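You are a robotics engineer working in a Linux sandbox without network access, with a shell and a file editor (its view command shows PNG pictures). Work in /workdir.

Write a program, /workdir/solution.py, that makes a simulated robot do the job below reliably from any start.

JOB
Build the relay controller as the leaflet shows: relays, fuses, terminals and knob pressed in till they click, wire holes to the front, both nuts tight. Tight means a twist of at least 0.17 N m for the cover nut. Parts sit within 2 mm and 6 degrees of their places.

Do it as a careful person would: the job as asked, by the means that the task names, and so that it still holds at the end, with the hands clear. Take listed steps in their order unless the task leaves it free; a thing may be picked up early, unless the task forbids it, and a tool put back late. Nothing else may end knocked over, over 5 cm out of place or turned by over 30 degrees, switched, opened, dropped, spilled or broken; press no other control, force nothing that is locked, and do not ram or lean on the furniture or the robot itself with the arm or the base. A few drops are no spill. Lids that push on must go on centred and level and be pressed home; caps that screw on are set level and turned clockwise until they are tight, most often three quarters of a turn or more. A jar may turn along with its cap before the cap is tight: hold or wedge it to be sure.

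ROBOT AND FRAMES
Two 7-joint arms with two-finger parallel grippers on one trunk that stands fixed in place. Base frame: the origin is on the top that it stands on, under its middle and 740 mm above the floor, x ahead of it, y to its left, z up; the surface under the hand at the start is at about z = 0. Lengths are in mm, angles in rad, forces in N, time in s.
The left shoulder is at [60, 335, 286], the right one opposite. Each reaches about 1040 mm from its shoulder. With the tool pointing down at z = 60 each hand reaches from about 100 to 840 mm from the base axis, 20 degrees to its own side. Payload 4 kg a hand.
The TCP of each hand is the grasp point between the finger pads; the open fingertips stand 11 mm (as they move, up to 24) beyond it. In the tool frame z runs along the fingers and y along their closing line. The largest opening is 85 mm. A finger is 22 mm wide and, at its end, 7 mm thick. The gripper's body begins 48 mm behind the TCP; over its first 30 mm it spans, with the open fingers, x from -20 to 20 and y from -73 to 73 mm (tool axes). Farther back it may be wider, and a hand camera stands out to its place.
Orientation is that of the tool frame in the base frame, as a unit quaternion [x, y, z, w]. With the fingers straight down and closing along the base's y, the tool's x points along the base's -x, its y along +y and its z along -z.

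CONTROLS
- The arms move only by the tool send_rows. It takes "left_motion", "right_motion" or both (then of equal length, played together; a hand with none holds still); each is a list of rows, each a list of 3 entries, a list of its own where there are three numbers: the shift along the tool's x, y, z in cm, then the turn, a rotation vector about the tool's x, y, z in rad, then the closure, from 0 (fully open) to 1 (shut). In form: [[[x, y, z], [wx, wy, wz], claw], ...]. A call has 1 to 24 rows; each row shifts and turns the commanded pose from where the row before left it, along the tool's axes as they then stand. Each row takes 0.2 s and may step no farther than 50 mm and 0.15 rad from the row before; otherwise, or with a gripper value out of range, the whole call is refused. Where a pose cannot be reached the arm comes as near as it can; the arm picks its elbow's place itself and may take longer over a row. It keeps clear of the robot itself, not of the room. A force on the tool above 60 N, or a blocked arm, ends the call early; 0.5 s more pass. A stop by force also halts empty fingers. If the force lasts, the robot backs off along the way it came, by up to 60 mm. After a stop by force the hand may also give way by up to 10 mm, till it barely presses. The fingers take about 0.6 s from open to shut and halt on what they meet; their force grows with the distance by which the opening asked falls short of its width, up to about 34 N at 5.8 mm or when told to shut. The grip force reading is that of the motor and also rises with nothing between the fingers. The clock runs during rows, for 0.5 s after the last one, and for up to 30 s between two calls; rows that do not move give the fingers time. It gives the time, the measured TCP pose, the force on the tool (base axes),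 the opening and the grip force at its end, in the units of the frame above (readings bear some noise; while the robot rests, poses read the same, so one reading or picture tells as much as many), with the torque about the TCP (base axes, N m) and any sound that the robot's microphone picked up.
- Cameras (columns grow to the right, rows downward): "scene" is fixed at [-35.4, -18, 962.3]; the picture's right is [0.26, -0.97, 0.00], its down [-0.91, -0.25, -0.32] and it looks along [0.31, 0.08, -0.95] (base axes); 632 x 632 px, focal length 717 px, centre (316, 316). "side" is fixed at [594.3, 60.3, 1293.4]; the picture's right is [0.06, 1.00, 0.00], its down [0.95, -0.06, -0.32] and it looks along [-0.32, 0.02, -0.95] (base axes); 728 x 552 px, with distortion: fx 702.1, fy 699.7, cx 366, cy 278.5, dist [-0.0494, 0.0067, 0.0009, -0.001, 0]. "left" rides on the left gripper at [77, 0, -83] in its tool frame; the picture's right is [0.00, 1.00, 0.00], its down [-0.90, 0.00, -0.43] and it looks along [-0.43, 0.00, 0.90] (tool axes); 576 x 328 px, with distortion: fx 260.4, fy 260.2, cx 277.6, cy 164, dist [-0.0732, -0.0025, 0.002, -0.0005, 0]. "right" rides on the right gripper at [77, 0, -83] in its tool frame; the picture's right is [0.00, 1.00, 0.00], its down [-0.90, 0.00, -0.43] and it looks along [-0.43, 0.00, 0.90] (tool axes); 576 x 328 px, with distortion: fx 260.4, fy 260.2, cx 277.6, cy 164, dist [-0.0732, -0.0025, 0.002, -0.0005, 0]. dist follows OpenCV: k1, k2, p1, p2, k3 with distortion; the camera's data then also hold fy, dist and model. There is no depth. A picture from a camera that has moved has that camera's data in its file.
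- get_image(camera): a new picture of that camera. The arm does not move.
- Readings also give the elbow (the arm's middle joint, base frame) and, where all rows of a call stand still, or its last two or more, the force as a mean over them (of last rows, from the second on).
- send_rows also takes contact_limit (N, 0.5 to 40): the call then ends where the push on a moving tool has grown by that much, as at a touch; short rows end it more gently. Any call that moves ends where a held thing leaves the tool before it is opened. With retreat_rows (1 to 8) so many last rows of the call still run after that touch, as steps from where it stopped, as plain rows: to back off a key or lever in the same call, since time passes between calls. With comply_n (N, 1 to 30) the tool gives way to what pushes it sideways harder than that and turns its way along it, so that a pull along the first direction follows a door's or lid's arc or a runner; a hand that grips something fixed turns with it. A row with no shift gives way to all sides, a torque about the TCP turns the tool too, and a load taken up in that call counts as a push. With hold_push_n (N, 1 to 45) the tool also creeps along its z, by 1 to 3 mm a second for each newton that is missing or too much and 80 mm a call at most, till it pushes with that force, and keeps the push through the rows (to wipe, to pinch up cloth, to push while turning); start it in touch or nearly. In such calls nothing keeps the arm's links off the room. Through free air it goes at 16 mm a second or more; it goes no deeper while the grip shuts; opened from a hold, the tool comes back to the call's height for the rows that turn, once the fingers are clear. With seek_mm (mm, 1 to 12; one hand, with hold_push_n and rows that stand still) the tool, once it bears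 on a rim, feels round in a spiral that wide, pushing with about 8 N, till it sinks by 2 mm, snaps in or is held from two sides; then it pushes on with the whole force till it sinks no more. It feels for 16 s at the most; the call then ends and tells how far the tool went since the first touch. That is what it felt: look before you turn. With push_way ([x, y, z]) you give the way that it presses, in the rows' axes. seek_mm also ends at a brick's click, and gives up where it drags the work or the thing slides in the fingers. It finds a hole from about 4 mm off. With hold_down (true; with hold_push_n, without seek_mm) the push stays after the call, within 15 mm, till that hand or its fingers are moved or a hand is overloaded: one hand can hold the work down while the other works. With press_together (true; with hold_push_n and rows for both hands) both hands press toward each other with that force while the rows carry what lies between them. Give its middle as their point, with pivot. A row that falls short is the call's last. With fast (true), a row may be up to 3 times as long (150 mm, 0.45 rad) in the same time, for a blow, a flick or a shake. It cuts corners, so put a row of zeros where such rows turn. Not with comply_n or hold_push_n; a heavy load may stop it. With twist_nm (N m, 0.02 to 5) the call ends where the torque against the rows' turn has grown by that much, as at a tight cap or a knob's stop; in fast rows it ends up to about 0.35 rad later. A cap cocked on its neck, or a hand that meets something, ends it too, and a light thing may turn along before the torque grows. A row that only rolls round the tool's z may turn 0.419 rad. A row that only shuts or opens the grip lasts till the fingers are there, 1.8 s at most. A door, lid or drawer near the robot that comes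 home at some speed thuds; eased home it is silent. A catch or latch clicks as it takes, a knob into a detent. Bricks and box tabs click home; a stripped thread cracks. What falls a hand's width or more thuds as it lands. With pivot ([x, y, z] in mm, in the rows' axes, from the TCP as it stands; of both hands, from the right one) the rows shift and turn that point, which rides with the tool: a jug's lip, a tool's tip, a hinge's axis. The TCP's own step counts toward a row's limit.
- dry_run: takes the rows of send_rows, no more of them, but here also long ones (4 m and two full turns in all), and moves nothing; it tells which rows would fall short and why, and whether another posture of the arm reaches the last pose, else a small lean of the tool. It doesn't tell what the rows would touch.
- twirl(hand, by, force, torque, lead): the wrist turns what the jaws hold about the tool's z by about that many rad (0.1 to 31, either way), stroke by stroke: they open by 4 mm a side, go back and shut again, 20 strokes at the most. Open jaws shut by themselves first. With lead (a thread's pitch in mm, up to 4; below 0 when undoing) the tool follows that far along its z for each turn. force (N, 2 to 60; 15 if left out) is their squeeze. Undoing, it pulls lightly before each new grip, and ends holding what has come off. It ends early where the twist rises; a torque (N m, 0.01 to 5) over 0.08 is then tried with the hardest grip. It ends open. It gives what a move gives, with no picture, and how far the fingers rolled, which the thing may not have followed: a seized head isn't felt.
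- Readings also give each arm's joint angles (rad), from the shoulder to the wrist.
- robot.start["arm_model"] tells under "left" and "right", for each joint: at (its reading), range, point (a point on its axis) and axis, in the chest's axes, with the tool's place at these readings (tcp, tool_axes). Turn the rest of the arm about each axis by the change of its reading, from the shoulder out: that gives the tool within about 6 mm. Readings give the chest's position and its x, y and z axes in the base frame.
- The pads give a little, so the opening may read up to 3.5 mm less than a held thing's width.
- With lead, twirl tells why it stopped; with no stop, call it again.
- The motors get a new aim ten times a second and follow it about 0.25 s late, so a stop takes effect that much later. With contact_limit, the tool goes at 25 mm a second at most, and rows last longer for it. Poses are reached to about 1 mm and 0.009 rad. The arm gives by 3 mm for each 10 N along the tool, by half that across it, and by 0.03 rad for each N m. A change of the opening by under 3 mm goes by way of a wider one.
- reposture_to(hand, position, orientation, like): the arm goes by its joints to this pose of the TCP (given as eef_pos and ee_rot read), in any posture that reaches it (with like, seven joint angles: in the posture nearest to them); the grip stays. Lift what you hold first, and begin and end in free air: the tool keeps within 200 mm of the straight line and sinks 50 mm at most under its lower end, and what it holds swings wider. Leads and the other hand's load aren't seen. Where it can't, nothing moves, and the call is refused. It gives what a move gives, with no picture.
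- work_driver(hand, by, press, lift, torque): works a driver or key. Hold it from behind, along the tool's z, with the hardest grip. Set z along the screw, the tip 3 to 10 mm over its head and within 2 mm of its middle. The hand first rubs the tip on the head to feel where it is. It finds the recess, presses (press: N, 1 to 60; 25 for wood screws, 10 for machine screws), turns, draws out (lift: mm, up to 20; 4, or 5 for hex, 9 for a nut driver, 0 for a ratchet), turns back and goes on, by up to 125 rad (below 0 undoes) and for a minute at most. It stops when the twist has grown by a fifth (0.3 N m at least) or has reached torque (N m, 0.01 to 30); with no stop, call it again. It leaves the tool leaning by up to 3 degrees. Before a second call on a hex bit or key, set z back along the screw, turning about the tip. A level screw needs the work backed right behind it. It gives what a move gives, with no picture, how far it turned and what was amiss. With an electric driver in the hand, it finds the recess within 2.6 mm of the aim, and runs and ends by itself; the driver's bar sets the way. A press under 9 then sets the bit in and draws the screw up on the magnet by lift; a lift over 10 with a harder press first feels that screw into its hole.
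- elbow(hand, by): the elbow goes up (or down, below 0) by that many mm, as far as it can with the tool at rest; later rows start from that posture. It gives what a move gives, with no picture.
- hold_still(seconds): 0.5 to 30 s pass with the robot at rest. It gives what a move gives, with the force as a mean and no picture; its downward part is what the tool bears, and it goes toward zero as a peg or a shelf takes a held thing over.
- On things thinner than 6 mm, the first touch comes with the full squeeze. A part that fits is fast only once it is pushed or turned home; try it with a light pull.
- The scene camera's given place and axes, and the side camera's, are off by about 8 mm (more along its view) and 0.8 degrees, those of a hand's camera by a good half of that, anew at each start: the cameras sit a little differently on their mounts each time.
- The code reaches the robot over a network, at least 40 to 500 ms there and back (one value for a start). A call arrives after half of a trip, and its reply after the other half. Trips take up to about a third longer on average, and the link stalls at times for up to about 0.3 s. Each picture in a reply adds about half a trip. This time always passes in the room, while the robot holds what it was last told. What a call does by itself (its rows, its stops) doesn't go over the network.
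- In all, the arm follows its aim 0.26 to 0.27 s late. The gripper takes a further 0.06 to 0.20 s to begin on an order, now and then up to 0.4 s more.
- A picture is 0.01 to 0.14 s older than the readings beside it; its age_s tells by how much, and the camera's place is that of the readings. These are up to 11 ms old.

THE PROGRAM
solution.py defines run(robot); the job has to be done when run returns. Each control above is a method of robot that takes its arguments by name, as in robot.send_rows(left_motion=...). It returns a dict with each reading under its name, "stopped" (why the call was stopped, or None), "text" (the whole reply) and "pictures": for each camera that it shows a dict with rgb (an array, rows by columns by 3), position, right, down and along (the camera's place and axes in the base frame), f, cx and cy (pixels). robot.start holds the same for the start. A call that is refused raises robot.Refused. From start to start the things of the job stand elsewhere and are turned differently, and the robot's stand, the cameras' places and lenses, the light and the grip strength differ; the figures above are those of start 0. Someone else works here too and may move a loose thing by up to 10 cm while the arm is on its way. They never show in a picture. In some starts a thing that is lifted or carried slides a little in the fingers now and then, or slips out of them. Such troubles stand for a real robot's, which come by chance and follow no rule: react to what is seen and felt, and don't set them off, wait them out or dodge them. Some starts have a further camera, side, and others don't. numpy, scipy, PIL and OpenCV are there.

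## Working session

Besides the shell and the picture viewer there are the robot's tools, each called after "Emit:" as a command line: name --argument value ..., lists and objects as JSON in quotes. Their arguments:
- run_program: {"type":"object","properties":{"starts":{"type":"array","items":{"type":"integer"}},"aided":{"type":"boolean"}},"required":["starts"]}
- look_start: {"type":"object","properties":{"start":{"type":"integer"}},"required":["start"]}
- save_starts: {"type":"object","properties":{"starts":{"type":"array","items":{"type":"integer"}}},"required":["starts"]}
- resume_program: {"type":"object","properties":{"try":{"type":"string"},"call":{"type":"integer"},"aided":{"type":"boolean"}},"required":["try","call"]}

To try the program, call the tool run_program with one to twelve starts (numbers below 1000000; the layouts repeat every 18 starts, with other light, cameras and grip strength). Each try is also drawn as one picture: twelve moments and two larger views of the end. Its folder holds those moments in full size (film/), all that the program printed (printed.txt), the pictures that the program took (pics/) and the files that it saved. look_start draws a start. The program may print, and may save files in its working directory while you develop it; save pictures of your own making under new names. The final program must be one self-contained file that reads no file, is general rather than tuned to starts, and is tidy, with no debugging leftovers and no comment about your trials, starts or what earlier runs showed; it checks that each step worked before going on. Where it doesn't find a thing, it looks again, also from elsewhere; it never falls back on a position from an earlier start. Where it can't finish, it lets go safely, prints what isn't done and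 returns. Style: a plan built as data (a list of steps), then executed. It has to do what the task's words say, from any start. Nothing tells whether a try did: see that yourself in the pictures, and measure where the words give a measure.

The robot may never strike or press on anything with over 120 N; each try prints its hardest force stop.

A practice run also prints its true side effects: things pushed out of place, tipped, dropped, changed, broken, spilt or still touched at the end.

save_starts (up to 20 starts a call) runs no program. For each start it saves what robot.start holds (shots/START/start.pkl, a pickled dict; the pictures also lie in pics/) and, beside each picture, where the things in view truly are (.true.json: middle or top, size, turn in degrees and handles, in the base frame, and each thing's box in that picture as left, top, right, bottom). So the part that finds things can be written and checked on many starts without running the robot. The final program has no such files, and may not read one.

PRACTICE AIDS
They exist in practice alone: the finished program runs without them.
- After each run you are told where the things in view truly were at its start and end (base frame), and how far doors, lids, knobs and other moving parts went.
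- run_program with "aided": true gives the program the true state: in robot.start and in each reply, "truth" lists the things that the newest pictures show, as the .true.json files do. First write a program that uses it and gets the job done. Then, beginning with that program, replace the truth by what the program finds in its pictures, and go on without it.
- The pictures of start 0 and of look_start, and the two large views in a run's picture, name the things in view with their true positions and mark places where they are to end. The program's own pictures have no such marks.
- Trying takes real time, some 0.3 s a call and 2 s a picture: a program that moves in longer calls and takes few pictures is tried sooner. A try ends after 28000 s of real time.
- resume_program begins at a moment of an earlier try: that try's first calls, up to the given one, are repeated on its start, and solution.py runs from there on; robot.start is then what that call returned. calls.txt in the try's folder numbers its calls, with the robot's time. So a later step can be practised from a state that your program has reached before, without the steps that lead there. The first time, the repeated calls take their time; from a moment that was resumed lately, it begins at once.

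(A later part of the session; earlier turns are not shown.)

```bash
cd /workdir && cat src/d_scene.py
```

```text
# ---------------------------------------------------------------- what lies where

MAT_TOP, PAD_TOP, PLATE_TOP = 8.0, 14.0, 15.8
MAT_SIZE, PAD_SIZE = (249, 679), (179, 189)
MAP_CORNER, MAP_SIZE = np.array([-100, -620]), np.array([850, 1280])  # 1 mm cells
SMALL = [kind for kind in SIZES if kind not in ("board", "cover")]
LEAST_SCORE = 0.4
ROBOT = [corners((-100, -50, 0), (50, 50, 75)), corners((-100, -28, 0), (62, 28, 130)), corners((-60, -20, 0), (5, 20, 900)),
         corners((0, 275, 0), (120, 385, 700)), corners((0, -385, 0), (120, -275, 700))]


class Thing:
    """A loose part as last seen."""

    def __init__(self, kind, pose, score=1.0, askew=False):
        self.kind, self.pose, self.score = kind, pose, score
        self.askew = askew  # it may lean on something, and its pose is known only roughly
        self.shape = SHAPES[kind]

    @property
    def middle(self):
        return apply(self.pose, (0, 0, SIZES[self.kind][2] / 2))

    def solids(self):
        return solids_of(self.shape, self.pose)


def solids_of(shape, T):
    return [apply(T, hull) for hull in shape.hulls()]


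def cells(points):
    """Row and column of the height map under each point."""
    index = np.clip(np.round(np.asarray(points)[..., :2] - MAP_CORNER), 0, MAP_SIZE - 1).astype(int)
    return index[..., 0], index[..., 1]


def raised(heights, points):
    """A copy of a height map that reaches up to these points, which lie about a cell apart."""
    tops = np.zeros_like(heights)
    np.maximum.at(tops, cells(points), points[:, 2])
    return np.maximum(heights, cv2.morphologyEx(tops, cv2.MORPH_CLOSE, np.ones((3, 3))))


def with_slabs(heights, slabs):
    """A copy of a height map with flat-topped solids standing in it."""
    for slab in slabs:
        heights = np.maximum(heights, filled(heights.shape, [np.stack(cells(slab)[::-1], 1)]) * np.float32(slab[:, 2].max()))
    return heights


def widened(heights, margin):
    return cv2.dilate(heights, cv2.getStructuringElement(cv2.MORPH_ELLIPSE if margin < 5 else cv2.MORPH_RECT, (2 * margin + 1,) * 2))


def clearance(heights, T, points):
    """How high the lowest of the points of a thing at T is above a height map."""
    points = apply(T, points)
    return (points[:, 2] - heights[cells(points)]).min()


def centred(kind, middle, R):
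    return frame(middle, R) @ frame((0, 0, -SIZES[kind][2] / 2))


def resting_poses(kind, spot, toppled):
    """The ways in which a small part may stand on the floor at that spot, or else lie there."""
    dx, dy, dz = SIZES[kind]
    on_front, on_back, upset, on_left, on_right = (turn(rad(v)) for v in (-90 * Y, 90 * Y, 180 * Y, -90 * X, 90 * X))
    sweep = 1 if kind in ROUND else 360 if kind in WIRE_HOLES else 180
    if not toppled:
        rests = [(np.eye(3), dz, sweep)]
    elif kind == "spacer":
        rests = [(on_back, dx, 180)]
    else:
        rests = [(upset, dz, sweep), (on_back, dx, 360)] + [(on_left, dy, 360)] * (kind not in ROUND)
        rests += [(on_front, dx, 360), (on_right, dy, 360)] * (kind in WIRE_HOLES)
        rests += [(turn(rad(45) * Y), 19.4, 360)] * (kind == "nut")  # on the rims of its head and its collar
    return [centred(kind, spot + height / 2 * Z, turn(yaw * Z) @ R)
            for R, height, sweep in rests for yaw in rad(np.arange(0, sweep, 15))]


@lru_cache(None)
def attitudes(kind):
    """Orientations about 20 degrees apart that show a small part in all the ways it can look."""
    k = np.arange(100) + 0.5
    z, around = 1 - k / 50, k * np.pi * (3 - 5 ** 0.5)
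    axes = np.c_[np.sqrt(1 - z * z) * np.cos(around), np.sqrt(1 - z * z) * np.sin(around), z]
    spins = rad(np.arange(0, 1 if kind in ROUND else 180, 22.5))
    return [swing(Z, axis) @ turn(spin * Z) for axis in axes[:50 if kind == "spacer" else 100] for spin in spins]


def score_of(views, shape, colour, T):
    """How well the pictures bear out a pose. A nut mirrors what is around it, which hides some of its edges."""
    score = 0.6 * match(views, shape, colour, [T], 0.1)[0][0] + 0.4 * support(views, shape, T)
    return score * (1.3 - 0.15 * abs(T[2, 2]) if shape is SHAPES["nut"] else 1)


def best_pose(views, kind, poses, radius, slack=LYING, keep=4, shape=None):
    """The best of some guesses once slid and fitted to the pictures, as a Thing; None if none is good."""
    shape, colour, things = shape or SHAPES[kind], COLOUR_OF[kind], []
    for _, T in match(views, shape, colour, poses, radius)[:keep] if poses else ():
        T = match(views, shape, colour, [T], 4)[0][1]
        T = fit(views, shape, T, slack, (3, 2, 2) if kind in SMALL else (5, 4, 3, 3, 2, 2))
        things.append(Thing(kind, T, score_of(views, shape, colour, T) - 0.04 * round(1 - T[2, 2])))
    return best_of(things)


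def best_of(things):
    return max((thing for thing in things if thing and thing.score > LEAST_SCORE), key=lambda t: t.score, default=None)


def patches(view, mask, z, least, most, length=np.inf):
    """The patches of a mask, laid on the plane at height z, whose area (mm2) and length are in range."""
    found = []
    for pixels in blobs(mask & view.clear, 5):
        points = view.at_height(pixels, z)
        a, b = view.at_height(pixels.mean(0) + np.eye(2), z) - view.at_height(pixels.mean(0), z)
        if least < len(pixels) * norm(np.cross(a, b)) < most and np.ptp(points, axis=0).max() < length:
            found.append((pixels.mean(0), points))
    return found


def closed(mask, size):
    return cv2.morphologyEx(mask.astype(np.uint8), cv2.MORPH_CLOSE, np.ones((size, size), np.uint8)) > 0


def main_axis(points):
    return np.linalg.svd(points - points.mean(0), full_matrices=False)[2][0]


def see_plate(view, build):
    """The plate with what is built on it, found by its orange stripe."""
    found = []
    for z in (PLATE_TOP - 8, PLATE_TOP, PLATE_TOP + 8):
        for _, points in patches(view, view.colour("stripe") > 0.4, z, 50, 500, 75):
            axis = main_axis(points)
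            if np.ptp(points @ axis) > 35 and np.ptp(points @ np.cross(axis, Z)) < 14:
                poses = [level(points.mean(0), yaw) @ frame((56, 0, 0))
                         for yaw in np.arctan2(axis[1], axis[0]) + rad(np.array([-92, -90, -88, 88, 90, 92]))]
                poses = [T for T in poses if view.shows(apply(T, build.edges[:, :3] * (1, 1, 0))).mean() > 0.55]
                found.append(best_pose([view], "plate", poses, 9, STANDING, 1, build))
    return best_of(found)


def see_cover(view):
    """The cover, found by its dark label in a pale field."""
    value = cv2.GaussianBlur(view.rgb[..., 1].astype(np.float32), (0, 0), 1)
    dark = value < 0.72 * cv2.dilate(value, np.ones((25, 25)))
    poses = []
    for _, points in patches(view, closed(dark, 3) & (view.colour("blue") < 0.5), 66, 900, 2600, 85):
        axis = main_axis(points)
        if np.ptp(points @ axis) > 50 and np.ptp(points @ np.cross(axis, Z)) < 42:
            for yaw in np.arctan2(axis[1], axis[0]) + rad(np.array([-94, -90, -86, 86, 90, 94])):
                poses.append(level(points.mean(0), yaw) @ frame((0, -16, -58)))
    return best_pose([view], "cover", poses, 13, STANDING, 2)


def see_board(view):
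    """The board, found by its two green sockets; it may lie tilted."""
    sockets = [points.mean(0) for _, points in patches(view, closed(view.colour("green") > 0.4, 5), 24, 150, 1100, 50)]
    tilts = [turn(rad(size) * np.array([np.cos(a), np.sin(a), 0]))
             for size, n in ((0, 1), (7, 6), (14, 12)) for a in np.arange(n) * 2 * np.pi / n]
    return best_of(best_pose([view], "board", [
        level((a + b) / 2, np.arctan2(*(a - b)[1::-1]) + spin) @ frame(R=R) @ frame((35, 0, -6))
        for R in tilts for spin in rad(np.array([-96, -90, -84, 84, 90, 96]))], 12, FREE, 6)
        for i, a in enumerate(sockets) for b in sockets[:i] if 36 < norm(a - b) < 64)


class Scene:
    """The table as far as it is known: the ground, the loose parts and the controller so far."""

    def __init__(self):
        self.ground, self.mapped = with_slabs(np.zeros(MAP_SIZE, np.float32), ROBOT), False
        self.things = []
        self.plate = None
        self.fitted = ()

    def all_of(self, kind):
        return [thing for thing in self.things if thing.kind == kind]

    @property
    def build(self):
        return assembly(self.fitted)

    def heights(self, things=None):
        placed = [(thing.shape, thing.pose) for thing in (self.things if things is None else things)]
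        if self.plate is not None:
            placed += [(SHAPES[kind], self.plate @ frame(place)) for kind, place in (("plate", (0, 0, 0)),) + self.fitted]
        return raised(self.ground, np.vstack([np.zeros((0, 3))] + [apply(T, shape_skin(shape, 0.9)) for shape, T in placed]))

    def free_spots(self, thing, about_y):
        """Spots of level ground with room all round to set a thing down, the handiest first."""
        heights = self.heights([other for other in self.things if other is not thing])
        room = sum(cv2.distanceTransform((heights == z).astype(np.uint8), cv2.DIST_L2, 3) for z in (0, MAT_TOP))
        tall = cv2.distanceTransform((heights < 35).astype(np.uint8), cv2.DIST_L2, 3)
        x, y = np.indices(MAP_SIZE) + MAP_CORNER[:, None, None]
        merit = np.minimum(room, 50) + 0.4 * np.minimum(tall, 130) - 0.08 * np.hypot(2 * (x - 300), y - about_y)
        merit[(room < 32) | (x < 150) | (x > 480) | (abs(y) > 470)] = -np.inf
        for _ in range(3):
            at = np.unravel_index(merit.argmax(), merit.shape)
            if merit[at] > -np.inf:
                yield np.array([x[at], y[at], heights[at]], float)
            merit[np.hypot(x - x[at], y - y[at]) < 150] = -np.inf

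    def large_things(self):
        return [thing for thing in self.things if thing.kind not in SMALL]

    def large_solids(self):
        return solids_of(self.build, self.plate) + [solid for thing in self.large_things() for solid in thing.solids()]

    def map_ground(self, views):
        """Enters the mat, the foam and the standing leaflet into the height map."""
        grid = np.stack(np.meshgrid(np.arange(70, 700, 1.0), np.arange(-560, 620, 1.0), indexing="ij"), -1)
        views = [view.without(self.large_solids(), 3) for view in views]

        def regions(colour, z, close, trim):
            votes, seen = np.zeros((2, *grid.shape[:2]))
            for view in views:
                pixels = np.array([view.project(np.c_[row, np.full(len(row), z)]) for row in grid], np.float32)
                weight = view.pick(view.clear, pixels) / (1e4 + ((grid - view.eye[:2]) ** 2).sum(2)) ** 2
                votes += weight * cv2.remap(view.colour(colour), pixels, None, cv2.INTER_LINEAR)
                seen += weight
            mask = closed(votes > 0.5 * seen, close).astype(np.uint8)
            mask = cv2.morphologyEx(mask, cv2.MORPH_OPEN, np.ones((trim, trim), np.uint8))
            return sorted((grid[p[:, 1], p[:, 0]].astype(np.float32) for p in blobs(mask, 120)), key=len)[::-1]

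        def slab(points, top, size=None):
            middle, sides, angle = box = cv2.minAreaRect(points)
            if size is None or norm(np.sort(sides) - size) > 40:
                return np.c_[cv2.boxPoints(box), np.full(4, top)]
            shape = Shape(8).box(0, 0, *size, -1, 0, foot=False)
            poses = [fit(views, shape, level((*middle, top), rad(angle + spin)), LYING, (6, 5, 4, 3, 2)) for spin in (0, 90)]
            T = max(poses, key=lambda T: support(views, shape, T))
            log("slab", sides, ps(T), support(views, shape, T))  # DBG
            return solids_of(shape, T)[0].round()

        slabs = [slab(points, MAT_TOP, MAT_SIZE) for points in regions("grey", MAT_TOP, 3, 9)[:1]]
        slabs += [slab(points, *((PLATE_TOP,) if i else (PAD_TOP, PAD_SIZE)))
                  for i, points in enumerate(regions("pink", PAD_TOP, 3, 3))]
        self.ground = with_slabs(np.zeros_like(self.ground), ROBOT + slabs)
        for points in regions("pale", 0, 9, 19)[:1]:
            if len(points) > 5000:
                self.add_leaflet(cv2.convexHull(points)[:, 0])

    def add_leaflet(self, outline):
        """The leaflet rises from its foot, the long side of its outline that faces the robot.
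        It is entered steeper than it stands, to keep the wrist away."""
        sides = np.roll(outline, -1, 0) - outline
        along = unit(sides[np.argmax(-sides[:, 1] - abs(sides[:, 0]))])
        back = np.array([-along[1], along[0]])
        foot = (outline @ back).min()
        ends = outline[outline @ back < foot + 15] @ along
        x, y = np.indices(MAP_SIZE, np.float32) + MAP_CORNER[:, None, None]
        behind, beside = x * back[0] + y * back[1] - foot, x * along[0] + y * along[1]
        within = (beside > ends.min() - 12) & (beside < ends.max() + 12)
        self.ground = np.maximum(self.ground, within * np.clip(2.4 * behind + 4, 0, 290)).astype(np.float32)

    def suspects(self, views, kind, floor, near, radius, spots=()):
        """Spots at which a small part may be, each with the pictures of one camera that show it best."""
        solids = self.large_solids()[1:]
        spots = ([] if near is None else [np.r_[near[:2], floor[cells(near)]]]) + list(spots)
        spots += [landing(view, pixel, floor, kind) for view in views for pixel in clues(view.without(solids, 1), kind)]
        spots = [spot for spot in spots if spot is not None and (near is None or norm((spot - near)[:2]) < radius)]
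        while spots:
            spot = np.mean([other for other in spots if norm(other - spots[0]) < 11], 0)
            spots = [other for other in spots[1:] if norm(other - spot) > 9]
            witnesses = [view for view in views if view.shows(spot + corners((-7, -7, 8), (7, 7, 16))).mean() > 0.6]
            witnesses.sort(key=lambda view: norm(view.eye - spot) ** 2 / (view.eye - spot)[2])
            if witnesses:
                yield spot, [view for view in witnesses if view.lens is witnesses[0].lens][:3]

    def sight(self, views, missing, near=None, radius=np.inf, sure=0.62):
        """Small parts of the missing kinds that rest on level ground and are not yet known, best first.
        Where standing parts score as sure, no lying ones are tried."""
        floor = self.heights(self.large_things())
        views = [view.without([], 0, floor) for view in views]
        known, found, kept = [thing for thing in self.things if thing.kind in SMALL], [], []
        suspects = [(kind, *suspect) for kind in SMALL if kind in missing for suspect in self.suspects(views, kind, floor, near, radius)]
        for toppled in (False, True):
            for kind, spot, witnesses in suspects:
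                certain = [thing for thing in found if thing.score > sure]
                enough = toppled and sum(thing.kind == kind for thing in certain) >= missing.count(kind)
                if not enough and not any(norm((thing.middle - spot)[:2]) < 11 for thing in known + certain):
                    levels = np.unique(np.round(floor[cells(spot + 7 * np.array([0 * X, X, -X, Y, -Y]))]))
                    poses = [T for z in levels[levels < spot[2] + 9][-2:] for T in resting_poses(kind, np.r_[spot[:2], z], toppled)]
                    thing = best_pose(witnesses, kind, poses, 8, keep=8 if toppled else 3)
                    found += [thing] if thing and plausible(witnesses, floor, thing) else []
        for thing in sorted(found, key=lambda thing: -thing.score):
            if not any(overlap(thing, other) for other in known + kept):
                kept.append(thing)
        return kept

    def likely_perches(self, views, kind, floor):
        """Spots on top of the large things at which the pictures show most of a part's colour."""
        x, y = np.indices(MAP_SIZE)[:, ::12, ::12] + MAP_CORNER[:, None, None]
        spots = np.dstack([x, y, cv2.medianBlur(floor, 5)[::12, ::12]])[with_slabs(0 * floor, self.large_solids())[::12, ::12] > 0]
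        if kind in ("nut", "spacer"):
            return spots
        shown = np.array([view.shows(spots + 8 * Z) for view in views])
        colours = np.array([view.pick(view.colour(COLOUR_OF[kind]), view.project(spots + 8 * Z)) for view in views])
        return spots[np.argsort(-(shown * colours).sum(0) / (shown.sum(0) + 1))[:16]]

    def search(self, views, kind, near=None, radius=np.inf):
        """A further small part in any pose, as one that has fallen onto or against something; None if none is seen."""
        floor, shape, colour = self.heights(), SHAPES[kind], COLOUR_OF[kind]
        views = [view.without([], 0, floor) for view in views]
        known = [(self.build, self.plate)] + [(thing.shape, thing.pose) for thing in self.things]
        unexplained = {view: view.without_edges(known) for view in views}
        guesses, found = [], []
        for spot, witnesses in self.suspects(views, kind, floor, near, radius, self.likely_perches(views, kind, floor)):
            witnesses = [unexplained[view] for view in witnesses]
            poses = [centred(kind, spot + (3 + min(SIZES[kind]) / 2) * Z, R) for R in attitudes(kind)]
            poses = [shifted(T, np.clip(-clearance(floor, T, shape_skin(shape, 3)), -3, 9) * Z) for T in poses]
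            guesses += [(score, T, view, witnesses) for view in witnesses[:2] for score, T in match([view], shape, colour, poses, 8)[:4]]
        for _, T, view, witnesses in sorted(guesses, key=lambda guess: -guess[0])[:40]:
            ray = unit(T[:3, 3] - view.eye)
            T = match(witnesses, shape, colour, [T], 14, np.array([ray, unit(np.cross(ray, X))]))[0][1]
            T = fit(witnesses, shape, T, FREE, (4, 3, 3, 2, 2))
            thing = Thing(kind, T, score_of(witnesses, shape, colour, T) - 0.08, askew=True)
            found += [thing] if plausible(witnesses, floor, thing) else []
        log("search", kind, len(guesses), *["%.2f %s" % (t.score, ps(t.pose)) for t in sorted(found, key=lambda t: -t.score)[:1]])  # DBG
        return best_of(found)

    def sight_in_place(self, views, kind, place):
        """A small part that stands in its place or on its way into it; None if the pictures show none."""
        views = [view.without_edges([(self.build, self.plate)]) for view in views]
        poses = [self.plate @ frame(place + up * Z) for up in np.arange(0, 15, 2.5)]
        thing = best_pose(views, kind, poses, 1.5, STANDING * (1, 1, 0.1 * (kind not in ROUND), 0.03, 0.03, 0.1), 3)
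        log("in place", kind, len(views), thing and ("%.2f" % thing.score, (inv(self.plate) @ thing.pose)[:3, 3] - place))  # DBG
        return thing if thing and norm((inv(self.plate) @ thing.pose)[:2, 3] - place[:2]) < 3 else None

    def sight_large(self, views, kind, guesses=()):
        """The board or the cover as these pictures show it; None if they do not."""
        slack = FREE if kind == "board" else STANDING
        thing = best_pose(views, kind, list(guesses), 12, slack, 1)
        if not thing or thing.score < 0.55:
            first = best_of(map(see_board if kind == "board" else see_cover, views))
            seeing = first and [view for view in views if view.shows(first.solids()[0]).mean() > 0.4]
            thing = best_of([thing, best_pose(seeing, kind, [first.pose], 4, slack) or first if seeing else first])
        return thing if thing and thing.score > 0.46 else None


def clues(view, kind):
    """Pixels at which a small part of this kind may be."""
    dx, dy, dz = SIZES[kind]
    if kind == "nut":
        value = view.rgb.max(2)
        stands_out = abs(value.astype(int) - cv2.medianBlur(value, 61)) > 20
        masks = [stands_out & (view.colour("pale") > 0.3), view.colour("pale") > 0.5]
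    else:
        masks = [view.colour(colour) > 0.5 for colour in (("red", "black") if kind == "knob" else (COLOUR_OF[kind],))]
    return [pixel for mask in masks
            for pixel, _ in patches(view, closed(mask, 3), 20, 0.3 * dx * dy, 2.8 * dy * dz, 1.7 * norm(SIZES[kind]))]


def landing(view, pixel, floor, kind):
    """The spot of floor under a part that is seen at this pixel."""
    heights = np.arange(75.0, -1, -1)
    line = view.at_height(np.tile(pixel, (len(heights), 1)), heights[:, None] + 0.55 * SIZES[kind][2])
    under = floor[cells(line)]
    i = np.argmax(under >= heights)
    if i > 0 and under[i] < 17 and 70 < line[i, 0] < 700 and abs(line[i, 1]) < 600:
        return np.r_[line[i, :2], under[i]]
    return None


def plausible(views, floor, thing):
    """Whether a thing is neither sunk into the floor nor afloat above it, and shows edges all round."""
    points = apply(thing.pose, shape_skin(thing.shape, 3))
    above = points[:, 2] - floor[cells(points)]
    return (above < -4).mean() < 0.12 and above.min() < 5 and weakest_support(views, thing.shape, thing.pose) > 0.28


def overlap(a, b):
    return norm((a.middle - b.middle)[:2]) < (min(SIZES[a.kind]) + min(SIZES[b.kind])) / 2
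```

```bash
cd /workdir && cat src/e_hand.py src/f_grips.py src/g_plan.py src/i_run.py
```

```text
# ---------------------------------------------------------------- arms

SHOULDER = np.array([60.0, 330.0, 286.0])
UPPER_ARM, FOREARM, WRIST_TO_TCP = 420.8, 314.3, 309.5
JOINT_LOW = np.array([-3.05, -2.19, -3.05, 0.25, -3.05, -2.04, -3.05])
JOINT_HIGH = np.array([3.05, 2.19, 3.05, 2.53, 3.05, 2.04, 3.05])
MIRROR = np.diag([1.0, -1.0, 1.0, 1.0])
STILL = [0.0, 0.0, 0.0]
OPEN = 85.0
CRUISE = 100.0  # nothing loose stands higher than this


def posture(side, T, swivel=0.25):
    """Joint angles that reach T with the elbow up and a little outward; None if out of reach."""
    if side == "right":
        T = MIRROR @ T @ MIRROR
    reach = T[:3, 3] - WRIST_TO_TCP * T[:3, 2] - SHOULDER
    d = norm(reach)
    if not 120 < d < UPPER_ARM + FOREARM - 1:
        return None
    along = (UPPER_ARM ** 2 - FOREARM ** 2 + d * d) / (2 * d)
    u = reach / d
    out = turn(-swivel * u) @ unit(Z - u[2] * u)
    upper = (along * u + np.sqrt(UPPER_ARM ** 2 - along ** 2) * out) / UPPER_ARM
    fore = (reach - UPPER_ARM * upper) / FOREARM
    hinge = unit(np.cross(upper, fore))
    A = np.column_stack([np.cross(hinge, upper), hinge, upper])
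    B = np.column_stack([np.cross(hinge, fore), hinge, fore]).T @ T[:3, :3]
    s = 1 if A[2, 0] < 0 else -1
    return np.array([-np.arctan2(s * A[1, 2], s * A[0, 2]), s * np.arccos(A[2, 2]),
                     np.arctan2(s * A[2, 1], -s * A[2, 0]), np.arccos(upper @ fore),
                     np.arctan2(B[1, 2], B[0, 2]), np.arccos(np.clip(B[2, 2], -1, 1)),
                     np.arctan2(-B[2, 1], B[2, 0])])


def joint_room(angles):
    """How far (rad) the arm is from a joint limit or a stretched wrist; below 0 if it cannot get there."""
    if angles is None:
        return -1.0
    room = np.minimum(angles - JOINT_LOW, JOINT_HIGH - angles)[3:]
    return min(room[0], room[1] - 1.0, room[2], room[3] - 0.15, angles[5] - 0.3)


class Hand:
    """One arm with its gripper and camera. Its load is a Thing whose pose is in the tool frame."""

    def __init__(self, robot, side, scene):
        self.robot, self.side, self.scene = robot, side, scene
        self.outward = 1 if side == "left" else -1
        self.at_ease = frame((330, 600 * self.outward, 300), downward(np.pi / 2 * self.outward))
        self.lens, self.offsets = Lens(), []
        self.strains, self.shunned = {}, []
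        self.sounds = ""
        self.reading = robot.start
        self.aim = self.pose
        self.claw = 0.0
        self.load, self.held_width, self.origin = None, 0.0, None
        self.other = None
        self.parked = False

    def read(self, name):
        return np.array(self.reading[f"{self.side}_{name}"], float)

    @property
    def pose(self):
        return frame(self.read("eef_pos"), Rotation.from_quat(self.read("ee_rot")).as_matrix())

    @property
    def width(self):
        return float(self.read("grip_width"))

    def look(self):
        view = View(self.robot.get_image(camera=self.side)["pictures"][self.side], self.lens, self.width)
        self.offsets.append(self.pose[:3, 3] - view.tool[:3, 3])
        self.lens.offset = np.median(self.offsets, 0)
        keep(self, view)  # DBG
        return view

    def command(self, control, **arguments):
        try:
            self.reading = getattr(self.robot, control)(**arguments)
        except self.robot.Refused as refusal:
            raise Blocked(f"the {self.side} arm refuses: {refusal}") from None
        self.sounds += " ".join(line for line in self.reading["text"].splitlines() if line.startswith("heard"))
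        sent(self, control, arguments)  # DBG

    def send(self, rows, **options):
        self.command("send_rows", **{f"{self.side}_motion": rows}, **options)

    def follow(self, poses, **options):
        """Sends the tool through these poses; False if it was stopped or fell short."""
        rows = []
        for T in poses:
            step = inv(self.aim) @ T
            rows.append([(step[:3, 3] / 10).tolist(), turn_vector(step).tolist(), self.claw])
            self.aim = T
        for i in range(0, len(rows), 24):
            self.send(rows[i:i + 24], **options)
            if self.reading["stopped"] or "out of reach" in self.reading["text"]:
                self.aim = self.pose
                return False
        return True

    def move(self, T, pace=30.0, **options):
        return self.follow(between(self.aim, T, pace), **options)

    def shift(self, by, pace=30.0, **options):
        return self.move(shifted(self.aim, by), pace, **options)

    def settle(self, T, within, points=((0, 0, 0),)):
        """Corrects the aim until these points of the tool frame are measured to be where T puts them."""
        for _ in range(4):
            misses = apply(T, points) - apply(self.pose, points)
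            if norm(misses * (1, 1, 0.3), axis=1).max() < within:
                break
            spin = turn_vector(T @ inv(self.pose)) * (len(points) > 1)
            about = frame(apply(self.aim, points).mean(0))
            if not self.move(about @ frame(0.7 * misses.mean(0), turn(0.7 * spin)) @ inv(about) @ self.aim):
                break

    def lower_to(self, z, force, pace=4.0):
        """Goes straight down to a height; False if it touched something first."""
        return self.shift((z - self.pose[2, 3]) * Z, pace, contact_limit=force)

    def open_to(self, width):
        self.claw = float(np.clip(1 - width / OPEN, 0, 1))
        self.send([[STILL, STILL, self.claw]])

    def strain(self, T):
        """What it costs this arm to work at T; infinite where it cannot."""
        key = np.round(T * (20, 20, 20, 0.1)).astype(int).tobytes()
        if key not in self.strains:
            room = min(joint_room(posture(self.side, shifted(T, up * Z))) for up in (0, max(40, 190 - T[2, 3])))
            across, wrist = max(0.0, -self.outward * T[1, 3]), T[:3, 3] - WRIST_TO_TCP * T[:3, 2]
            apart = min(norm(point[:2] - SHOULDER[:2] * (1, -self.outward)) for point in (wrist, T[:3, 3] - 50 * X))
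            cost = 3 * max(0.0, 0.35 - room) + across / 250 + max(0.0, 200 - apart) / 40 + max(0.0, 130 - wrist[0]) / 60
            cost += sum(1.5 for S in self.shunned if norm((S - T)[:2, 3]) < 30 and gap(S, T)[1] < 0.3)
            self.strains[key] = cost if room > 0.04 and apart > 135 and wrist[0] > 75 else np.inf
        return self.strains[key]

    def shun(self, T):
        """Notes that working at T has failed."""
        self.shunned.append(T)
        self.strains.clear()

    def body(self):
        """Surface points of the gripper and its load, in the tool frame."""
        load = [apply(self.load.pose, shape_skin(self.load.shape, 5))] if self.load else []
        return np.vstack([*gripper_skin(round(self.width)), *gripper_skin(round(OPEN * (1 - self.claw)))[:1], *load])

    def route(self, T):
        """Poses that lead up, across and down to T within the arm's range; None if none are found."""
        heights, body, start = widened(self.scene.heights(), 8), self.body(), self.aim
        spin = yaw_of(T[:3, :3] @ start[:3, :3].T)
        far = norm((T - start)[:2, 3]) > 90
        best, best_cost = None, np.inf
        for detour in (None, (330, 100 * self.outward), (380, 0), (420, 250 * self.outward)):
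            for extra in (0, -np.sign(spin) * 2 * np.pi):
                line = [start] + between(start, T, 40, extra)
                if detour:
                    middle = line[len(line) // 2]
                    middle = frame((*detour, middle[2, 3]), middle[:3, :3])
                    line = [start] + between(start, middle, 40) + between(middle, T, 40)
                height = max(P[2, 3] + max(18 - clearance(heights, P, body), far * (CRUISE - apply(P, body)[:, 2].min()))
                             for P in line)
                line = [shifted(P, max(0, height - P[2, 3]) * Z) for P in line]
                angles = [posture(self.side, P) for P in line]
                least = min(map(joint_room, angles[1:]))
                if least < min(0.0, joint_room(angles[0])) or any(q is None for q in angles):
                    continue
                if abs(np.diff([self.read("joint angles")] + angles, axis=0))[:, 6].max() > 2.5:
                    continue
                cost = len(line) + height / 20 + 100 * max(0, 0.1 - least)
                if cost < best_cost:
                    best, best_cost = between(start, line[0], 25) + line[1:] + between(line[-1], T, 25), cost
            if best and best_cost < 40:
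                break
        return best

    def go(self, T):
        self.other.park()
        self.travel(T)

    def travel(self, T):
        """Takes the tool to T over all that stands in the way."""
        self.parked = False
        self.aim = self.pose
        route = self.route(T)
        arrived = route and self.follow(route)
        self.check_load()
        if arrived:
            return
        try:
            if route and self.reading["stopped"]:
                raise Blocked(f"the {self.side} arm was stopped on its way")
            self.change_posture(T)
        except Blocked:
            self.shun(T)
            raise
        self.check_load()

    def change_posture(self, T):
        """Gets to T by way of a fresh posture, taken up high above the table."""
        self.move(frame((*self.aim[:2, 3], max(self.aim[2, 3], 320)), self.aim[:3, :3]))
        above = frame((*T[:2, 3], max(T[2, 3], 320)), T[:3, :3])
        like = posture(self.side, above, 0.0)
        self.command("reposture_to", hand=self.side, position=above[:3, 3].tolist(),
                     orientation=Rotation.from_matrix(T[:3, :3]).as_quat().tolist(),
                     **({} if like is None else {"like": like.tolist()}))
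        self.aim = self.pose
        if not self.move(T):
            raise Blocked(f"the {self.side} arm does not get there")

    def check_load(self):
        """Notices when the load has left the fingers."""
        if self.load and self.width < self.held_width - 3:
            kind, self.load = self.load.kind, None
            raise Trouble(f"the {kind} has slipped out of the fingers")

    def push(self, force, rows=5, **options):
        """Presses straight down with a force."""
        way = (-Z @ self.aim[:3, :3]).tolist()
        self.send([[STILL, STILL, self.claw]] * rows, hold_push_n=force, push_way=way, **options)
        self.aim = self.pose

    def lift(self):
        """Takes up a load that has just been gripped."""
        self.shift(25 * Z, 8)
        self.check_load()

    def let_go(self, opening):
        self.aim, self.load = self.pose, None
        self.open_to(opening)
        self.shift(45 * Z, 12)

    def park(self):
        if not self.parked:
            self.travel(self.at_ease)
            self.parked = True


# ---------------------------------------------------------------- how to hold a part

Grip = namedtuple("Grip", "pose width cost")  # pose: of the tool, in the part's frame
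Carry = namedtuple("Carry", "cost hand grip taking leaving")  # with the stances at both ends
Stance = namedtuple("Stance", "cost pose opening lift")  # pose: of the part; lift: how far above it the hand must stop

# The blocks by which a part may be held: the block's frame, its size and the closing directions (degrees).
HOLDS = {kind: [(frame((0, 0, size[2] / 2)), size, (0,) if kind in ROUND else (0, 90, 180, 270) if kind in WIRE_HOLES else (0, 90))]
         for kind, size in SIZES.items()}
HOLDS["nut"] = [(frame((0, 0, 8.75)), (24, 24, 10.5), (0,))]
HOLDS["cover"] = [(frame((0, 0, 43)), (45, 60, 30), (90, 270))]
HOLDS["board"] = [(frame((x, y, SOCKET_TOP / 2)), (SIZES[kind][0] + 4.7, SIZES[kind][1] + 4.7, SOCKET_TOP), (0, 90, 180, 270))
                  for kind, places in SOCKETS.items() for x, y in places]
for kind in ROUND:  # one that lies on its side may also be held by its two ends
    HOLDS[kind].append((frame((0, 0, SIZES[kind][2] / 2), turn(np.pi / 2 * Y)), SIZES[kind][::-1], (90, 270)))

ASIDES = (0, -4, 4, -7, 7, -10, 10, -13, 13, -16, 16)  # of the block's middle from that of the pads


@lru_cache(None)
def grips_of(kind):
    """The grips on a part, the surest first; those that its symmetry repeats are left out."""
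    leans = (0, 10, 20, 32, 39, 45, 51, 58) + (75, 90, 110, 135, 160, 180) * (kind in SMALL and kind != "spacer")
    grips = []
    for block, (dx, dy, dz), yaws in HOLDS[kind]:
        for yaw in yaws:
            width, breadth = (dx, dy) if yaw % 180 else (dy, dx)
            on_line = kind in ROUND and not yaw
            face = np.array([(x, 0, z) for x in ([0] if on_line else np.arange(0.5 - breadth / 2, breadth / 2))
                             for z in np.arange(0.25 - dz / 2, dz / 2, 0.5)])
            for lean in rad(np.unique(leans + tuple(-lean for lean in leans))) if block[2, 2] > 0.5 else (0,):
                R = downward(0, lean)
                x, _, z = (face @ R).T
                for aside in ASIDES[:11 if abs(lean) > 0.5 and kind in SMALL else 1 if kind == "nut" else 5]:
                    for depth in np.arange(-8, max(z) + 1, 1.0 if kind in ROUND else 2.0):
                        touch = ((abs(x - aside) <= 11) & (z <= depth)).sum() / 2
                        touch = touch if on_line else np.sqrt(touch)
                        cost = 0.25 * max(0, {"cover": 20, "nut": 10.5}.get(kind, 13) - touch)
                        cost += 0.04 * abs(aside) + 0.02 * max(depth, 0) + 1.5 * min(abs(lean), 1) + 0.025 * norm(block[:2, 3])
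                        tool = level((0, 0, 0), rad(yaw)) @ frame(R=R) @ frame((aside, 0, depth - fingertip(width)))
                        if touch >= 6:
                            grips.append(Grip(block @ tool, width, cost))
    return sorted(grips, key=lambda grip: grip.cost)


def likenesses(kind, T):
    """The poses that look the same as T."""
    spins = np.arange(0, 360, 15 if kind in ROUND else 360 if kind in (*WIRE_HOLES, "board", "cover") else 180)
    poses = [T @ level((0, 0, 0), spin) for spin in rad(spins)]
    flip = frame((0, 0, SIZES[kind][2]), turn(np.pi * X))
    return poses + [pose @ flip for pose in poses if kind == "spacer"]


class Site:
    """A place where a part is taken or left, in any of some poses. Gaps are those between pad and part,
    the better first. With leeway the part may be let go that far above its place. Upright: with a plumb tool."""

    def __init__(self, scene, kind, poses, gaps, without=None, leeway=0.0, upright=False):
        self.poses, self.gaps, self.leeway = np.array(poses), gaps, leeway
        self.steepness = 0.999 if upright else 0.45
        around = scene.heights([thing for thing in scene.things if thing is not without])
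        with_part = around if kind in SMALL else raised(around, apply(poses[0], shape_skin(SHAPES[kind], 0.9)))
        self.tight, self.fair, self.wide = widened(with_part, 1), widened(around, 3), widened(with_part, 7)
        self.known = {}

    def with_poses(self, poses, leeway=0.0):
        """Another site for the same small part."""
        site = copy.copy(self)
        site.poses, site.leeway = np.array(poses), leeway
        return site

    def admits(self, grips):
        """A quick first test of many grips: is the tool steep enough, and all of it above the ground?"""
        tools, widths = np.array([grip.pose for grip in grips]), np.array([grip.width for grip in grips])
        ground = min(self.fair[cells(self.poses[0, :3, 3] + corners((-20, -20, 0), (20, 20, 0)))].min(), self.poses[0, 2, 3])
        admitted = np.zeros(len(grips), bool)
        for up in np.unique(self.poses[:, 2].round(3), axis=0):
            rise = up @ tools
            for width in set(widths):
                lowest = (rise[:, :3] @ np.vstack(gripper_solids(width + 10)).T).min(1) + rise[:, 3]
                admitted |= (widths == width) & (rise[:, 2] < -self.steepness) & (lowest + self.leeway > ground)
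        return admitted

    def holding(self, T):
        """The pose of this site, at T's height, that a part at T is all but in; None if there is none."""
        S = min(self.poses, key=lambda S: norm((S - T)[:2, 3]) / 3 + gap(S, T)[1] / 0.25)
        near = norm((S - T)[:2, 3]) < 3 and gap(S, T)[1] < 0.25 and abs((S - T)[2, 3]) < 16
        return shifted(S, (T - S)[2, 3] * Z) if near else None

    def room(self, T, opening):
        """Clearance below the gripper, with the least margin to the sides and with a fair one."""
        key = np.round(T * (50, 50, 50, 4)).astype(int).tobytes(), opening
            fingers, body = gripper_skin(round(opening))
            rest = clearance(self.wide, T, body) - 5
            self.known[key] = [min(clearance(heights, T, fingers), rest) for heights in (self.tight, self.fair)]

    def stance(self, hand, grip, like, limit=np.inf):
        """The best way for this hand to be here with this grip, turned about like a given tool pose;
        None if none costs less than the limit."""
        tools = self.poses @ grip.pose
        tips = np.array([(x, y * (grip.width / 2 + 8), fingertip(grip.width), 1) for x in (-11, 11) for y in (-1, 1)])
        tips = (tools @ tips.T).transpose(0, 2, 1)
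        free = (tips[..., 2] + self.leeway > self.tight[cells(tips)]).all(1) & (tools[:, 2, 2] < -self.steepness)
        turned = np.arccos(np.clip(((tools[:, :3, :3] * like[:3, :3]).sum((1, 2)) - 1) / 2, -1, 1))
        costs = 0.6 * np.arccos(np.clip(-tools[:, 2, 2], -1, 1)) + 0.15 * turned
        best = None
        for cost, i in sorted((costs[i] + hand.strain(tools[i]), i) for i in np.flatnonzero(free & (costs < limit))):
            for k, side in enumerate(self.gaps):
                if cost + 0.3 * k < limit:
                    least, fair = self.room(tools[i], grip.width + 2 * side)
                    lift = max(0.0, 1.5 - least) if self.leeway else 0.0
                    total = cost + 0.3 * k + 0.3 * np.clip(3.5 - fair - lift, 0, 4) + 0.2 * lift
                    if least + self.leeway > 0.8 and total < limit:
                        best, limit = Stance(total, self.poses[i], grip.width + 2 * side, lift), total
        return best


def source_site(scene, thing):
    return Site(scene, thing.kind, likenesses(thing.kind, thing.pose), (5, 3), thing)


def choose_carry(hands, kind, source, target):
    """The hand and grip that best take a part from source to target; None if there are none."""
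    best, limit, grips = None, np.inf, grips_of(kind)
    grips = list(compress(grips, source.admits(grips) & target.admits(grips)))
    for grip in grips[:150] + grips[150::len(grips) // 150 + 1]:
        if best and grip.cost > min(limit, best.grip.cost + 0.8):
            break
        for hand in hands:
            taking = source.stance(hand, grip, hand.at_ease, limit - grip.cost)
            leaving = taking and target.stance(hand, grip, taking.pose @ grip.pose, limit - grip.cost - taking.cost)
            if leaving:
                best = Carry(grip.cost + taking.cost + leaving.cost, hand, grip, taking, leaving)
                limit = best.cost - 0.02
    return best


def choose_stopover(hands, scene, thing, target):
    """The first of the fewest carries that bring a small part to the target by way of free spots,
    at each of which it is gripped anew; None if there is no such way."""
    kind, source, stops = thing.kind, source_site(scene, thing), []

    def square(poses):
        return [T for T in poses if abs(T[2, :3]).max() > 0.999]

    def best_from(site, goals):
        carries = [(rest, choose_carry(hands, kind, site, goal)) for rest, goal in goals]
        return min((carry._replace(cost=carry.cost + rest) for rest, carry in carries if carry), key=lambda carry: carry.cost, default=None)

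    for spot in scene.free_spots(thing, (thing.middle[1] + target.poses[0, 1, 3]) / 2):
        poses = square(resting_poses(kind, spot, True) + resting_poses(kind, spot, False) * (kind in ROUND))
        stops += [source.with_poses(square(S for T in poses if T[2, :3] @ up > 0.9 for S in likenesses(kind, T)))
                  for up in np.unique(np.round([T[2, :3] for T in poses]), axis=0)]
    goals = [(0.0, target)]
    while goals:
        onward = {stop: carry for stop in stops if (carry := best_from(stop, goals))}
        exact = [(carry.cost, stop.with_poses(likenesses(kind, carry.taking.pose), leeway=4)) for stop, carry in onward.items()]
        goals = [(carry.cost + 2, stop.with_poses(stop.poses, leeway=4)) for stop, carry in onward.items()]
        changed = [(cost, goal) for cost, goal in goals
                   if goal.poses[0, 2, :3] @ thing.pose[2, :3] < 0.9 or gap(goal.poses[0], thing.pose)[0] > 120]
        carry = best_from(source, exact) or best_from(source, changed)
        if carry:
            return carry
        stops = [stop for stop in stops if stop not in onward]
        goals = list({tuple(np.round(goal.poses[0, 2, :3])): (cost, goal) for cost, goal in sorted(goals, key=lambda goal: -goal[0])}.values())
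    return None


# ---------------------------------------------------------------- the plan

# place: where the part's origin ends in the plate's frame; entry: the height at which it first meets its guide.
Step = namedtuple("Step", "action kind place entry")

BOARD_TOP = 13.6
PLUGGED = BOARD_TOP + 5.8

PLAN = [
    *(Step("slip on", "spacer", (x, y, 0.0), PIN_TOP) for x, y in PINS),
    Step("lower over studs", "board", (0, 0, BOARD_TOP), STUD_TOP + 1.6),
    *(Step("click in", kind, (x, y, PLUGGED), BOARD_TOP + SOCKET_TOP + 4) for kind, places in SOCKETS.items() for x, y in places),
    Step("lower over studs", "cover", (0, 0, 0.0), STUD_TOP - 10),
    *(Step("screw on", "nut", (x, y, 58.0), STUD_TOP) for x, y in STUDS),
    Step("click in", "knob", (*SHAFT, 60.0), BOARD_TOP + SHAFT_TOP),
]


def run(robot):
    job = Job(robot)
    left = list(PLAN)
    while left and job.complete(left):
        left.pop(0)
    job.withdraw()
    if left:
        print("Not done:", ", ".join(f"{step.action} {step.kind}" for step in left))
    else:
        print("The relay controller is built.")
```

```bash
cd /workdir && sed -n 1,260p src/h_job.py
```

```text
# ---------------------------------------------------------------- looking

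SLIDING = np.array([0.01, 0.01, 0.01, 5, 0.1, 5])  # how a small part may move between the pads, in the tool's axes
SWINGING = np.array([0.01, 0.2, 0.01, 5, 0.1, 5])
OVERVIEW = ((300, 330), (470, 320), (470, 90), (300, 10), (390, 200))
CLOSER_LOOKS = ((250, 130), (430, 420), (320, 470), (560, 250), (400, -40))


def aimed_at(point, R, distance):
    """The tool pose with this orientation whose camera has the point in its middle, so far away."""
    return frame(point - R @ (distance * MOUNT[:3, 2] + MOUNT[:3, 3]), R)


class Lookout:
    """Keeps the scene up to date with the hand cameras."""

    def __init__(self, hands, scene):
        self.hands, self.scene = hands, scene
        self.surveys = 0
        self.phantoms = []  # where a closer look or the fingers have found nothing

    def look_from(self, hand, T):
        hand.go(T)
        return hand.look()

    def raised_clear(self, hand, poses):
        """Those of the poses that the arm can take, raised as far as the things below demand."""
        heights, body = widened(self.scene.heights(), 8), hand.body()
        poses = [shifted(T, max(0, 15 - clearance(heights, T, body)) * Z) for T in poses]
        return [T for T in poses if hand.strain(T) < np.inf]

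    def looks(self, hand, poses, enough=np.inf):
        """Pictures from those of these poses that the arm gets to."""
        views = []
        for T in self.raised_clear(hand, poses):
            if len(views) < enough:
                with suppress(Blocked):
                    views.append(self.look_from(hand, T))
        return views

    def overviews(self, spots, height):
        """Pictures of each hand's half of the table, from slightly different places at each survey."""
        aside = 14 * np.sin(self.surveys * np.array([2.4, 1.3, 0]))
        return [view for hand in self.hands for view in self.looks(hand, [
            frame(aside + (x, y * hand.outward, height), downward(np.pi / 2 * hand.outward, rad(12))) for x, y in spots])]

    def round_the_plate(self, hand, distance):
        return self.looks(hand, [aimed_at(self.scene.plate[:3, 3], downward(rad(yaw) * hand.outward, rad(lean)), distance)
                                 for yaw, lean in ((40, 14), (120, -12), (210, -10), (150, 12), (70, -12), (0, 12))])

    def side_views(self, hand, thing, R, count):
        """Pictures of a thing from beside a tool orientation; they show a terminal's wire holes if they can."""
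        R = swing(R[:, 2], -Z) @ R
        distance = 175 if thing.kind in SMALL else 250
        options = [aimed_at(thing.middle, turn(rad(yaw) * Z) @ turn(rad(roll) * R[:, 0]) @ R, distance)
                   for yaw, roll in ((60, 0), (-60, 0), (0, 22), (0, -22), (110, 0), (-110, 0), (180, 0))]
        front = thing.pose[:3, 0] * (thing.kind in WIRE_HOLES)
        return self.looks(hand, sorted(self.raised_clear(hand, options), key=lambda T: (
            hand.strain(T) + T[2, 3] / 100 - 3 * T[:3, 2] @ front + 0.1 * gap(T, frame(R=R))[1])), count)

    def calibrate(self, hand):
        """Learns how the camera sits on the hand from pictures of the bare plate taken from all round."""
        shape, hand.lens.mount = SHAPES["plate"], MOUNT
        seen = [(view, see_plate(view, shape)) for view in self.round_the_plate(hand, 215)]
        seen = [(view, plate.pose) for view, plate in seen if plate and gap(plate.pose, self.scene.plate)[0] < 35]
        if len(seen) < 4:
            raise Trouble("the plate is not seen from enough sides")
        views, poses = zip(*seen)
        plate = calibrate(hand.lens, views, shape, poses, PLATE_TOP)
        log("calibrated", hand.side, len(views), ps(plate), support(views, shape, plate), (inv(MOUNT) @ hand.lens.mount)[:3, 3], np.degrees(turn_vector(inv(MOUNT) @ hand.lens.mount)), hand.lens.offset)  # DBG
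        if support(views, shape, plate) < 0.7:
            hand.lens.mount = MOUNT
            raise Trouble("the pictures of the plate do not agree")
        self.scene.plate, hand.lens.doubt = plate, 4
        return list(views)

    def find_controller(self, views):
        """Looks for the controller anywhere on the table; False if it is not seen."""
        scene = self.scene
        seen = [see_plate(view, scene.build) for view in views]
        seen += [see_cover(view) for view in views if any(kind == "cover" for kind, _ in scene.fitted)]
        plate = best_of(seen)
        if plate:
            scene.plate = shifted(plate.pose, (PLATE_TOP - plate.pose[2, 3]) * Z)
        return bool(plate)

    def measure_controller(self, views):
        """Brings the controller's pose up to date; False if it is not seen where it was."""
        scene = self.scene
        guesses = [scene.plate @ level((0, 0, 0), yaw) for yaw in (-0.03, 0, 0.03)]
        poses = [fit(views, scene.build, T, LYING) for T in (scene.plate, match(views, scene.build, None, guesses, 7)[0][1])]
        borne, T = max(((support(views, scene.build, T), T) for T in poses), key=lambda entry: entry[0])
        log("controller", ps(T), "%.2f" % borne)  # DBG
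        scene.plate = T if borne > 0.45 else scene.plate
        return borne > 0.45

    def set_up(self, views):
        """Finds the plate, maps the ground and calibrates both cameras; gives the pictures that this takes."""
        if not self.find_controller(views):
            raise Trouble("the plate is not in sight")
        for hand in self.hands:
            hand.lens.balance_on([view for view in views if view.lens is hand.lens], self.scene.plate)
        self.scene.map_ground(views)
        return [view for hand in self.hands[::-1] for view in self.calibrate(hand)]

    def survey(self, steps, thorough=False):
        """Finds the controller and the parts for the first of these steps afresh; if thorough, those for all."""
        scene, close, wanted = self.scene, [], [step.kind for step in steps]
        views = self.overviews(OVERVIEW, 290) + (self.overviews(CLOSER_LOOKS, 220) if thorough else [])
        self.surveys += 1
        if not scene.mapped:
            close = self.set_up(views)
        elif not self.measure_controller(views) and self.find_controller(views):
            self.measure_controller(views)
        small = [kind for kind in wanted if kind in SMALL and (kind == wanted[0] or thorough or not scene.mapped)]
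        before, scene.things = scene.things, [thing for thing in scene.things if thing.kind in SMALL and thing.kind not in small]
        for kind in [kind for kind in wanted if kind not in SMALL]:
            thing = scene.sight_large(views, kind, [old.pose for old in before if old.kind == kind])
            if not thing and not thorough:
                views, thorough = views + self.overviews(CLOSER_LOOKS, 220), True
                thing = scene.sight_large(views, kind)
            scene.things += filter(None, [thing])
        if not scene.mapped:
            scene.map_ground(views)
            scene.mapped = True
        self.enter(scene.sight(views + close, small), small)
        self.look_further(steps[0], small, views + close, thorough)
        for thing in scene.things: log("seen", thing.kind, "%.2f" % thing.score, thing.middle, ps(thing.pose), "askew" * thing.askew)  # DBG

    def lacks(self, kind, wanted):
        real = [thing for thing in self.scene.all_of(kind) if all(norm(thing.middle - spot) > 12 for spot in self.phantoms)]
        return len(real) < wanted.count(kind)

    def look_further(self, step, wanted, views, thorough):
        """Looks for a missing small part in its place and around the controller; if thorough, all over it too."""
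        scene, kind = self.scene, step.kind
        if self.lacks(kind, wanted):
            close = self.round_the_plate(self.hands[self.surveys % 2], 200)
            self.measure_controller(close)
            self.enter(filter(None, [scene.sight_in_place(close, kind, step.place)]), wanted)
            self.enter(scene.sight(close, [kind]), wanted)
            if thorough and self.lacks(kind, wanted):
                self.enter(filter(None, [scene.search(views + close, kind)]), wanted)

    def enter(self, things, wanted):
        """Adds new things to the scene, doubtful ones only while some of their kind are missing."""
        for thing in things:
            if thing.score > 0.6 or self.lacks(thing.kind, wanted):
                self.scene.things.append(thing)

    def find_again(self, thing, views):
        """Brings a thing's entry up to date with new pictures."""
        scene = self.scene
        scene.things.remove(thing)
        if thing.kind in SMALL:
            seen = scene.sight(views, [thing.kind], thing.middle, 130, 0.75)
            new = max(seen, key=lambda new: new.score - norm(new.middle - thing.middle) / 400, default=None)
            if not new or new.score < 0.5 or thing.askew:
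                askew = scene.search(views, thing.kind, thing.middle, 18)
                new = best_of([new, askew])
        else:
            new = scene.sight_large(views, thing.kind, [thing.pose])
        if not new:
            self.phantoms.append(thing.middle)
            raise Trouble(f"the {thing.kind} is no longer where it was")
        log("found", new.kind, "%.2f" % new.score, ps(new.pose), "moved", new.middle - thing.middle, "askew" * new.askew)  # DBG
        scene.things.append(new)
        return new

    def measure_load(self, hand, view):
        """Updates how the load sits in the fingers: it may have slid down or, more rarely, swung between the pads."""
        load, tool = hand.load, view.tool_pose
        small, colour = load.kind in SMALL, None if load.kind == "spacer" else COLOUR_OF[load.kind]
        views = [view.with_fingers() if small else view]
        down = unit(-(tool + hand.origin.pose @ inv(load.pose))[2, :3] * (1, 0, 1))
        pivot = frame((0, 0, fingertip(hand.width) - 5))

        def best(pitches, slack):
            guesses = [tool @ pivot @ frame(R=turn(rad(pitch) * Y)) @ inv(pivot) @ shifted(load.pose, by * down)
                       for pitch in pitches for by in (0, 3, 6, 9)]
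            poses = guesses[:1] + [T for _, T in match(views, load.shape, colour, guesses, 3, tool[:3, [0, 2]].T)[:3]]
            poses = [fit(views, load.shape, T, slack if small else FREE, (3, 3, 2, 2), tool[:3, :3]) for T in poses]
            scores = [score_of(views, load.shape, colour, T) + 0.04 * (T is poses[0]) for T in poses]
            return max(scores), inv(tool) @ poses[int(np.argmax(scores))]

        score, seen = best([0], SLIDING)
        swung_score, swung = best([-7, 7, -14, 14, -22, 22], SWINGING)
        has_swung = swung_score > score + (0.12 if small else 0) and load.kind != "nut"
        log("load", load.kind, "%.2f swung %.2f %.1f" % (score, swung_score, np.degrees(turn_vector(swung @ inv(load.pose))[1])), "SWUNG" * bool(has_swung), end=" ")  # DBG
        score, seen = (swung_score, swung) if has_swung else (score, seen)
        middle = (0, 0, SIZES[load.kind][2] / 2)
        slide, sight = apply(seen, middle) - apply(load.pose, middle), unit(apply(load.pose, middle) - MOUNT[:3, 3])
        across = unit(np.cross(Y, sight))  # one picture tells little along its line of sight
        log("slide", slide, "across %.2f along %.2f" % (slide @ across, slide @ sight), "turn", np.degrees(turn_vector(seen @ inv(load.pose))))  # DBG
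        if score < 0.44:
            return
        if not small:
            load.pose = seen
        elif has_swung:
            load.pose = shifted(seen, -np.clip(slide @ sight, 0, 4) * sight)
        elif abs(slide @ across) > 1.1 and abs(down @ across) > 0.3:
            load.pose = shifted(load.pose, np.clip(slide @ across / (down @ across), -6, 10) * down)

    def confirm(self, hand, step):
        """Checks in a picture that the part of this step is in its place."""
        part = Thing(step.kind, self.scene.plate @ frame(step.place))

        def shown_by(view):
            T = fit([view], part.shape, match([view], part.shape, None, [part.pose], 2)[0][1], LYING / 20, (2, 2))
            log("confirm", step.kind, "%.2f" % score_of([view], part.shape, None, T))  # DBG
            return score_of([view], part.shape, None, T) > 0.35

        if not shown_by(hand.look()) and not any(map(shown_by, self.side_views(hand, part, hand.pose[:3, :3], 3))):
            raise Trouble(f"the {step.kind} is not seen in its place")


# ---------------------------------------------------------------- the job

ATTEMPTS = 8
NUT_TORQUE, NUT_PITCH, NUT_TRAVEL = 0.25, 1.0, 6.0
NUT_HOLD = 30.6  # height of the TCP above a nut's base at which the fingers pass over the knob's shaft


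class Job:
    def __init__(self, robot):
        self.scene = Scene()
        self.hands = left, right = [Hand(robot, side, self.scene) for side in ("left", "right")]
        left.other, right.other = right, left
        self.lookout = Lookout(self.hands, self.scene)
        self.clear_views = []  # of the controller, taken before a large part hides it
        self.tried = []  # where parts have been sought for the present step

    # Taking a part

    def target_site(self, step):
        poses = likenesses(step.kind, self.scene.plate @ frame(step.place))
        return Site(self.scene, step.kind, poses, (3, 2), leeway=9.5 * (step.kind == "spacer"), upright=step.kind == "nut")

    def plan_carry(self, thing, target):
        """The carry that takes a thing to its target or towards it, and whether it gets there."""
        if target.holding(thing.pose) is not None:
            thing.pose, thing.askew = target.holding(thing.pose), False
        carry = not thing.askew and choose_carry(self.hands, thing.kind, source_site(self.scene, thing), target)
        if carry or thing.kind not in SMALL:
            return carry, True
        return choose_stopover(self.hands, self.scene, thing, target), False

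    def choose_part(self, kind):
        """The part to take next: first one that lies on the controller, last one that has given trouble."""
        def merit(thing):
            in_the_way = (abs(apply(inv(self.scene.plate), thing.middle)[:2]) < (58, 87)).all()
            tried = sum(norm(thing.middle - spot) < 15 for spot in self.tried)
            return thing.score + 0.1 * thing.pose[2, 2] + 0.7 * in_the_way - 0.3 * tried

        if not self.scene.all_of(kind):
            raise Trouble(f"no {kind} is in sight")
        thing = max(self.scene.all_of(kind), key=merit)
        self.tried.append(thing.middle)
```

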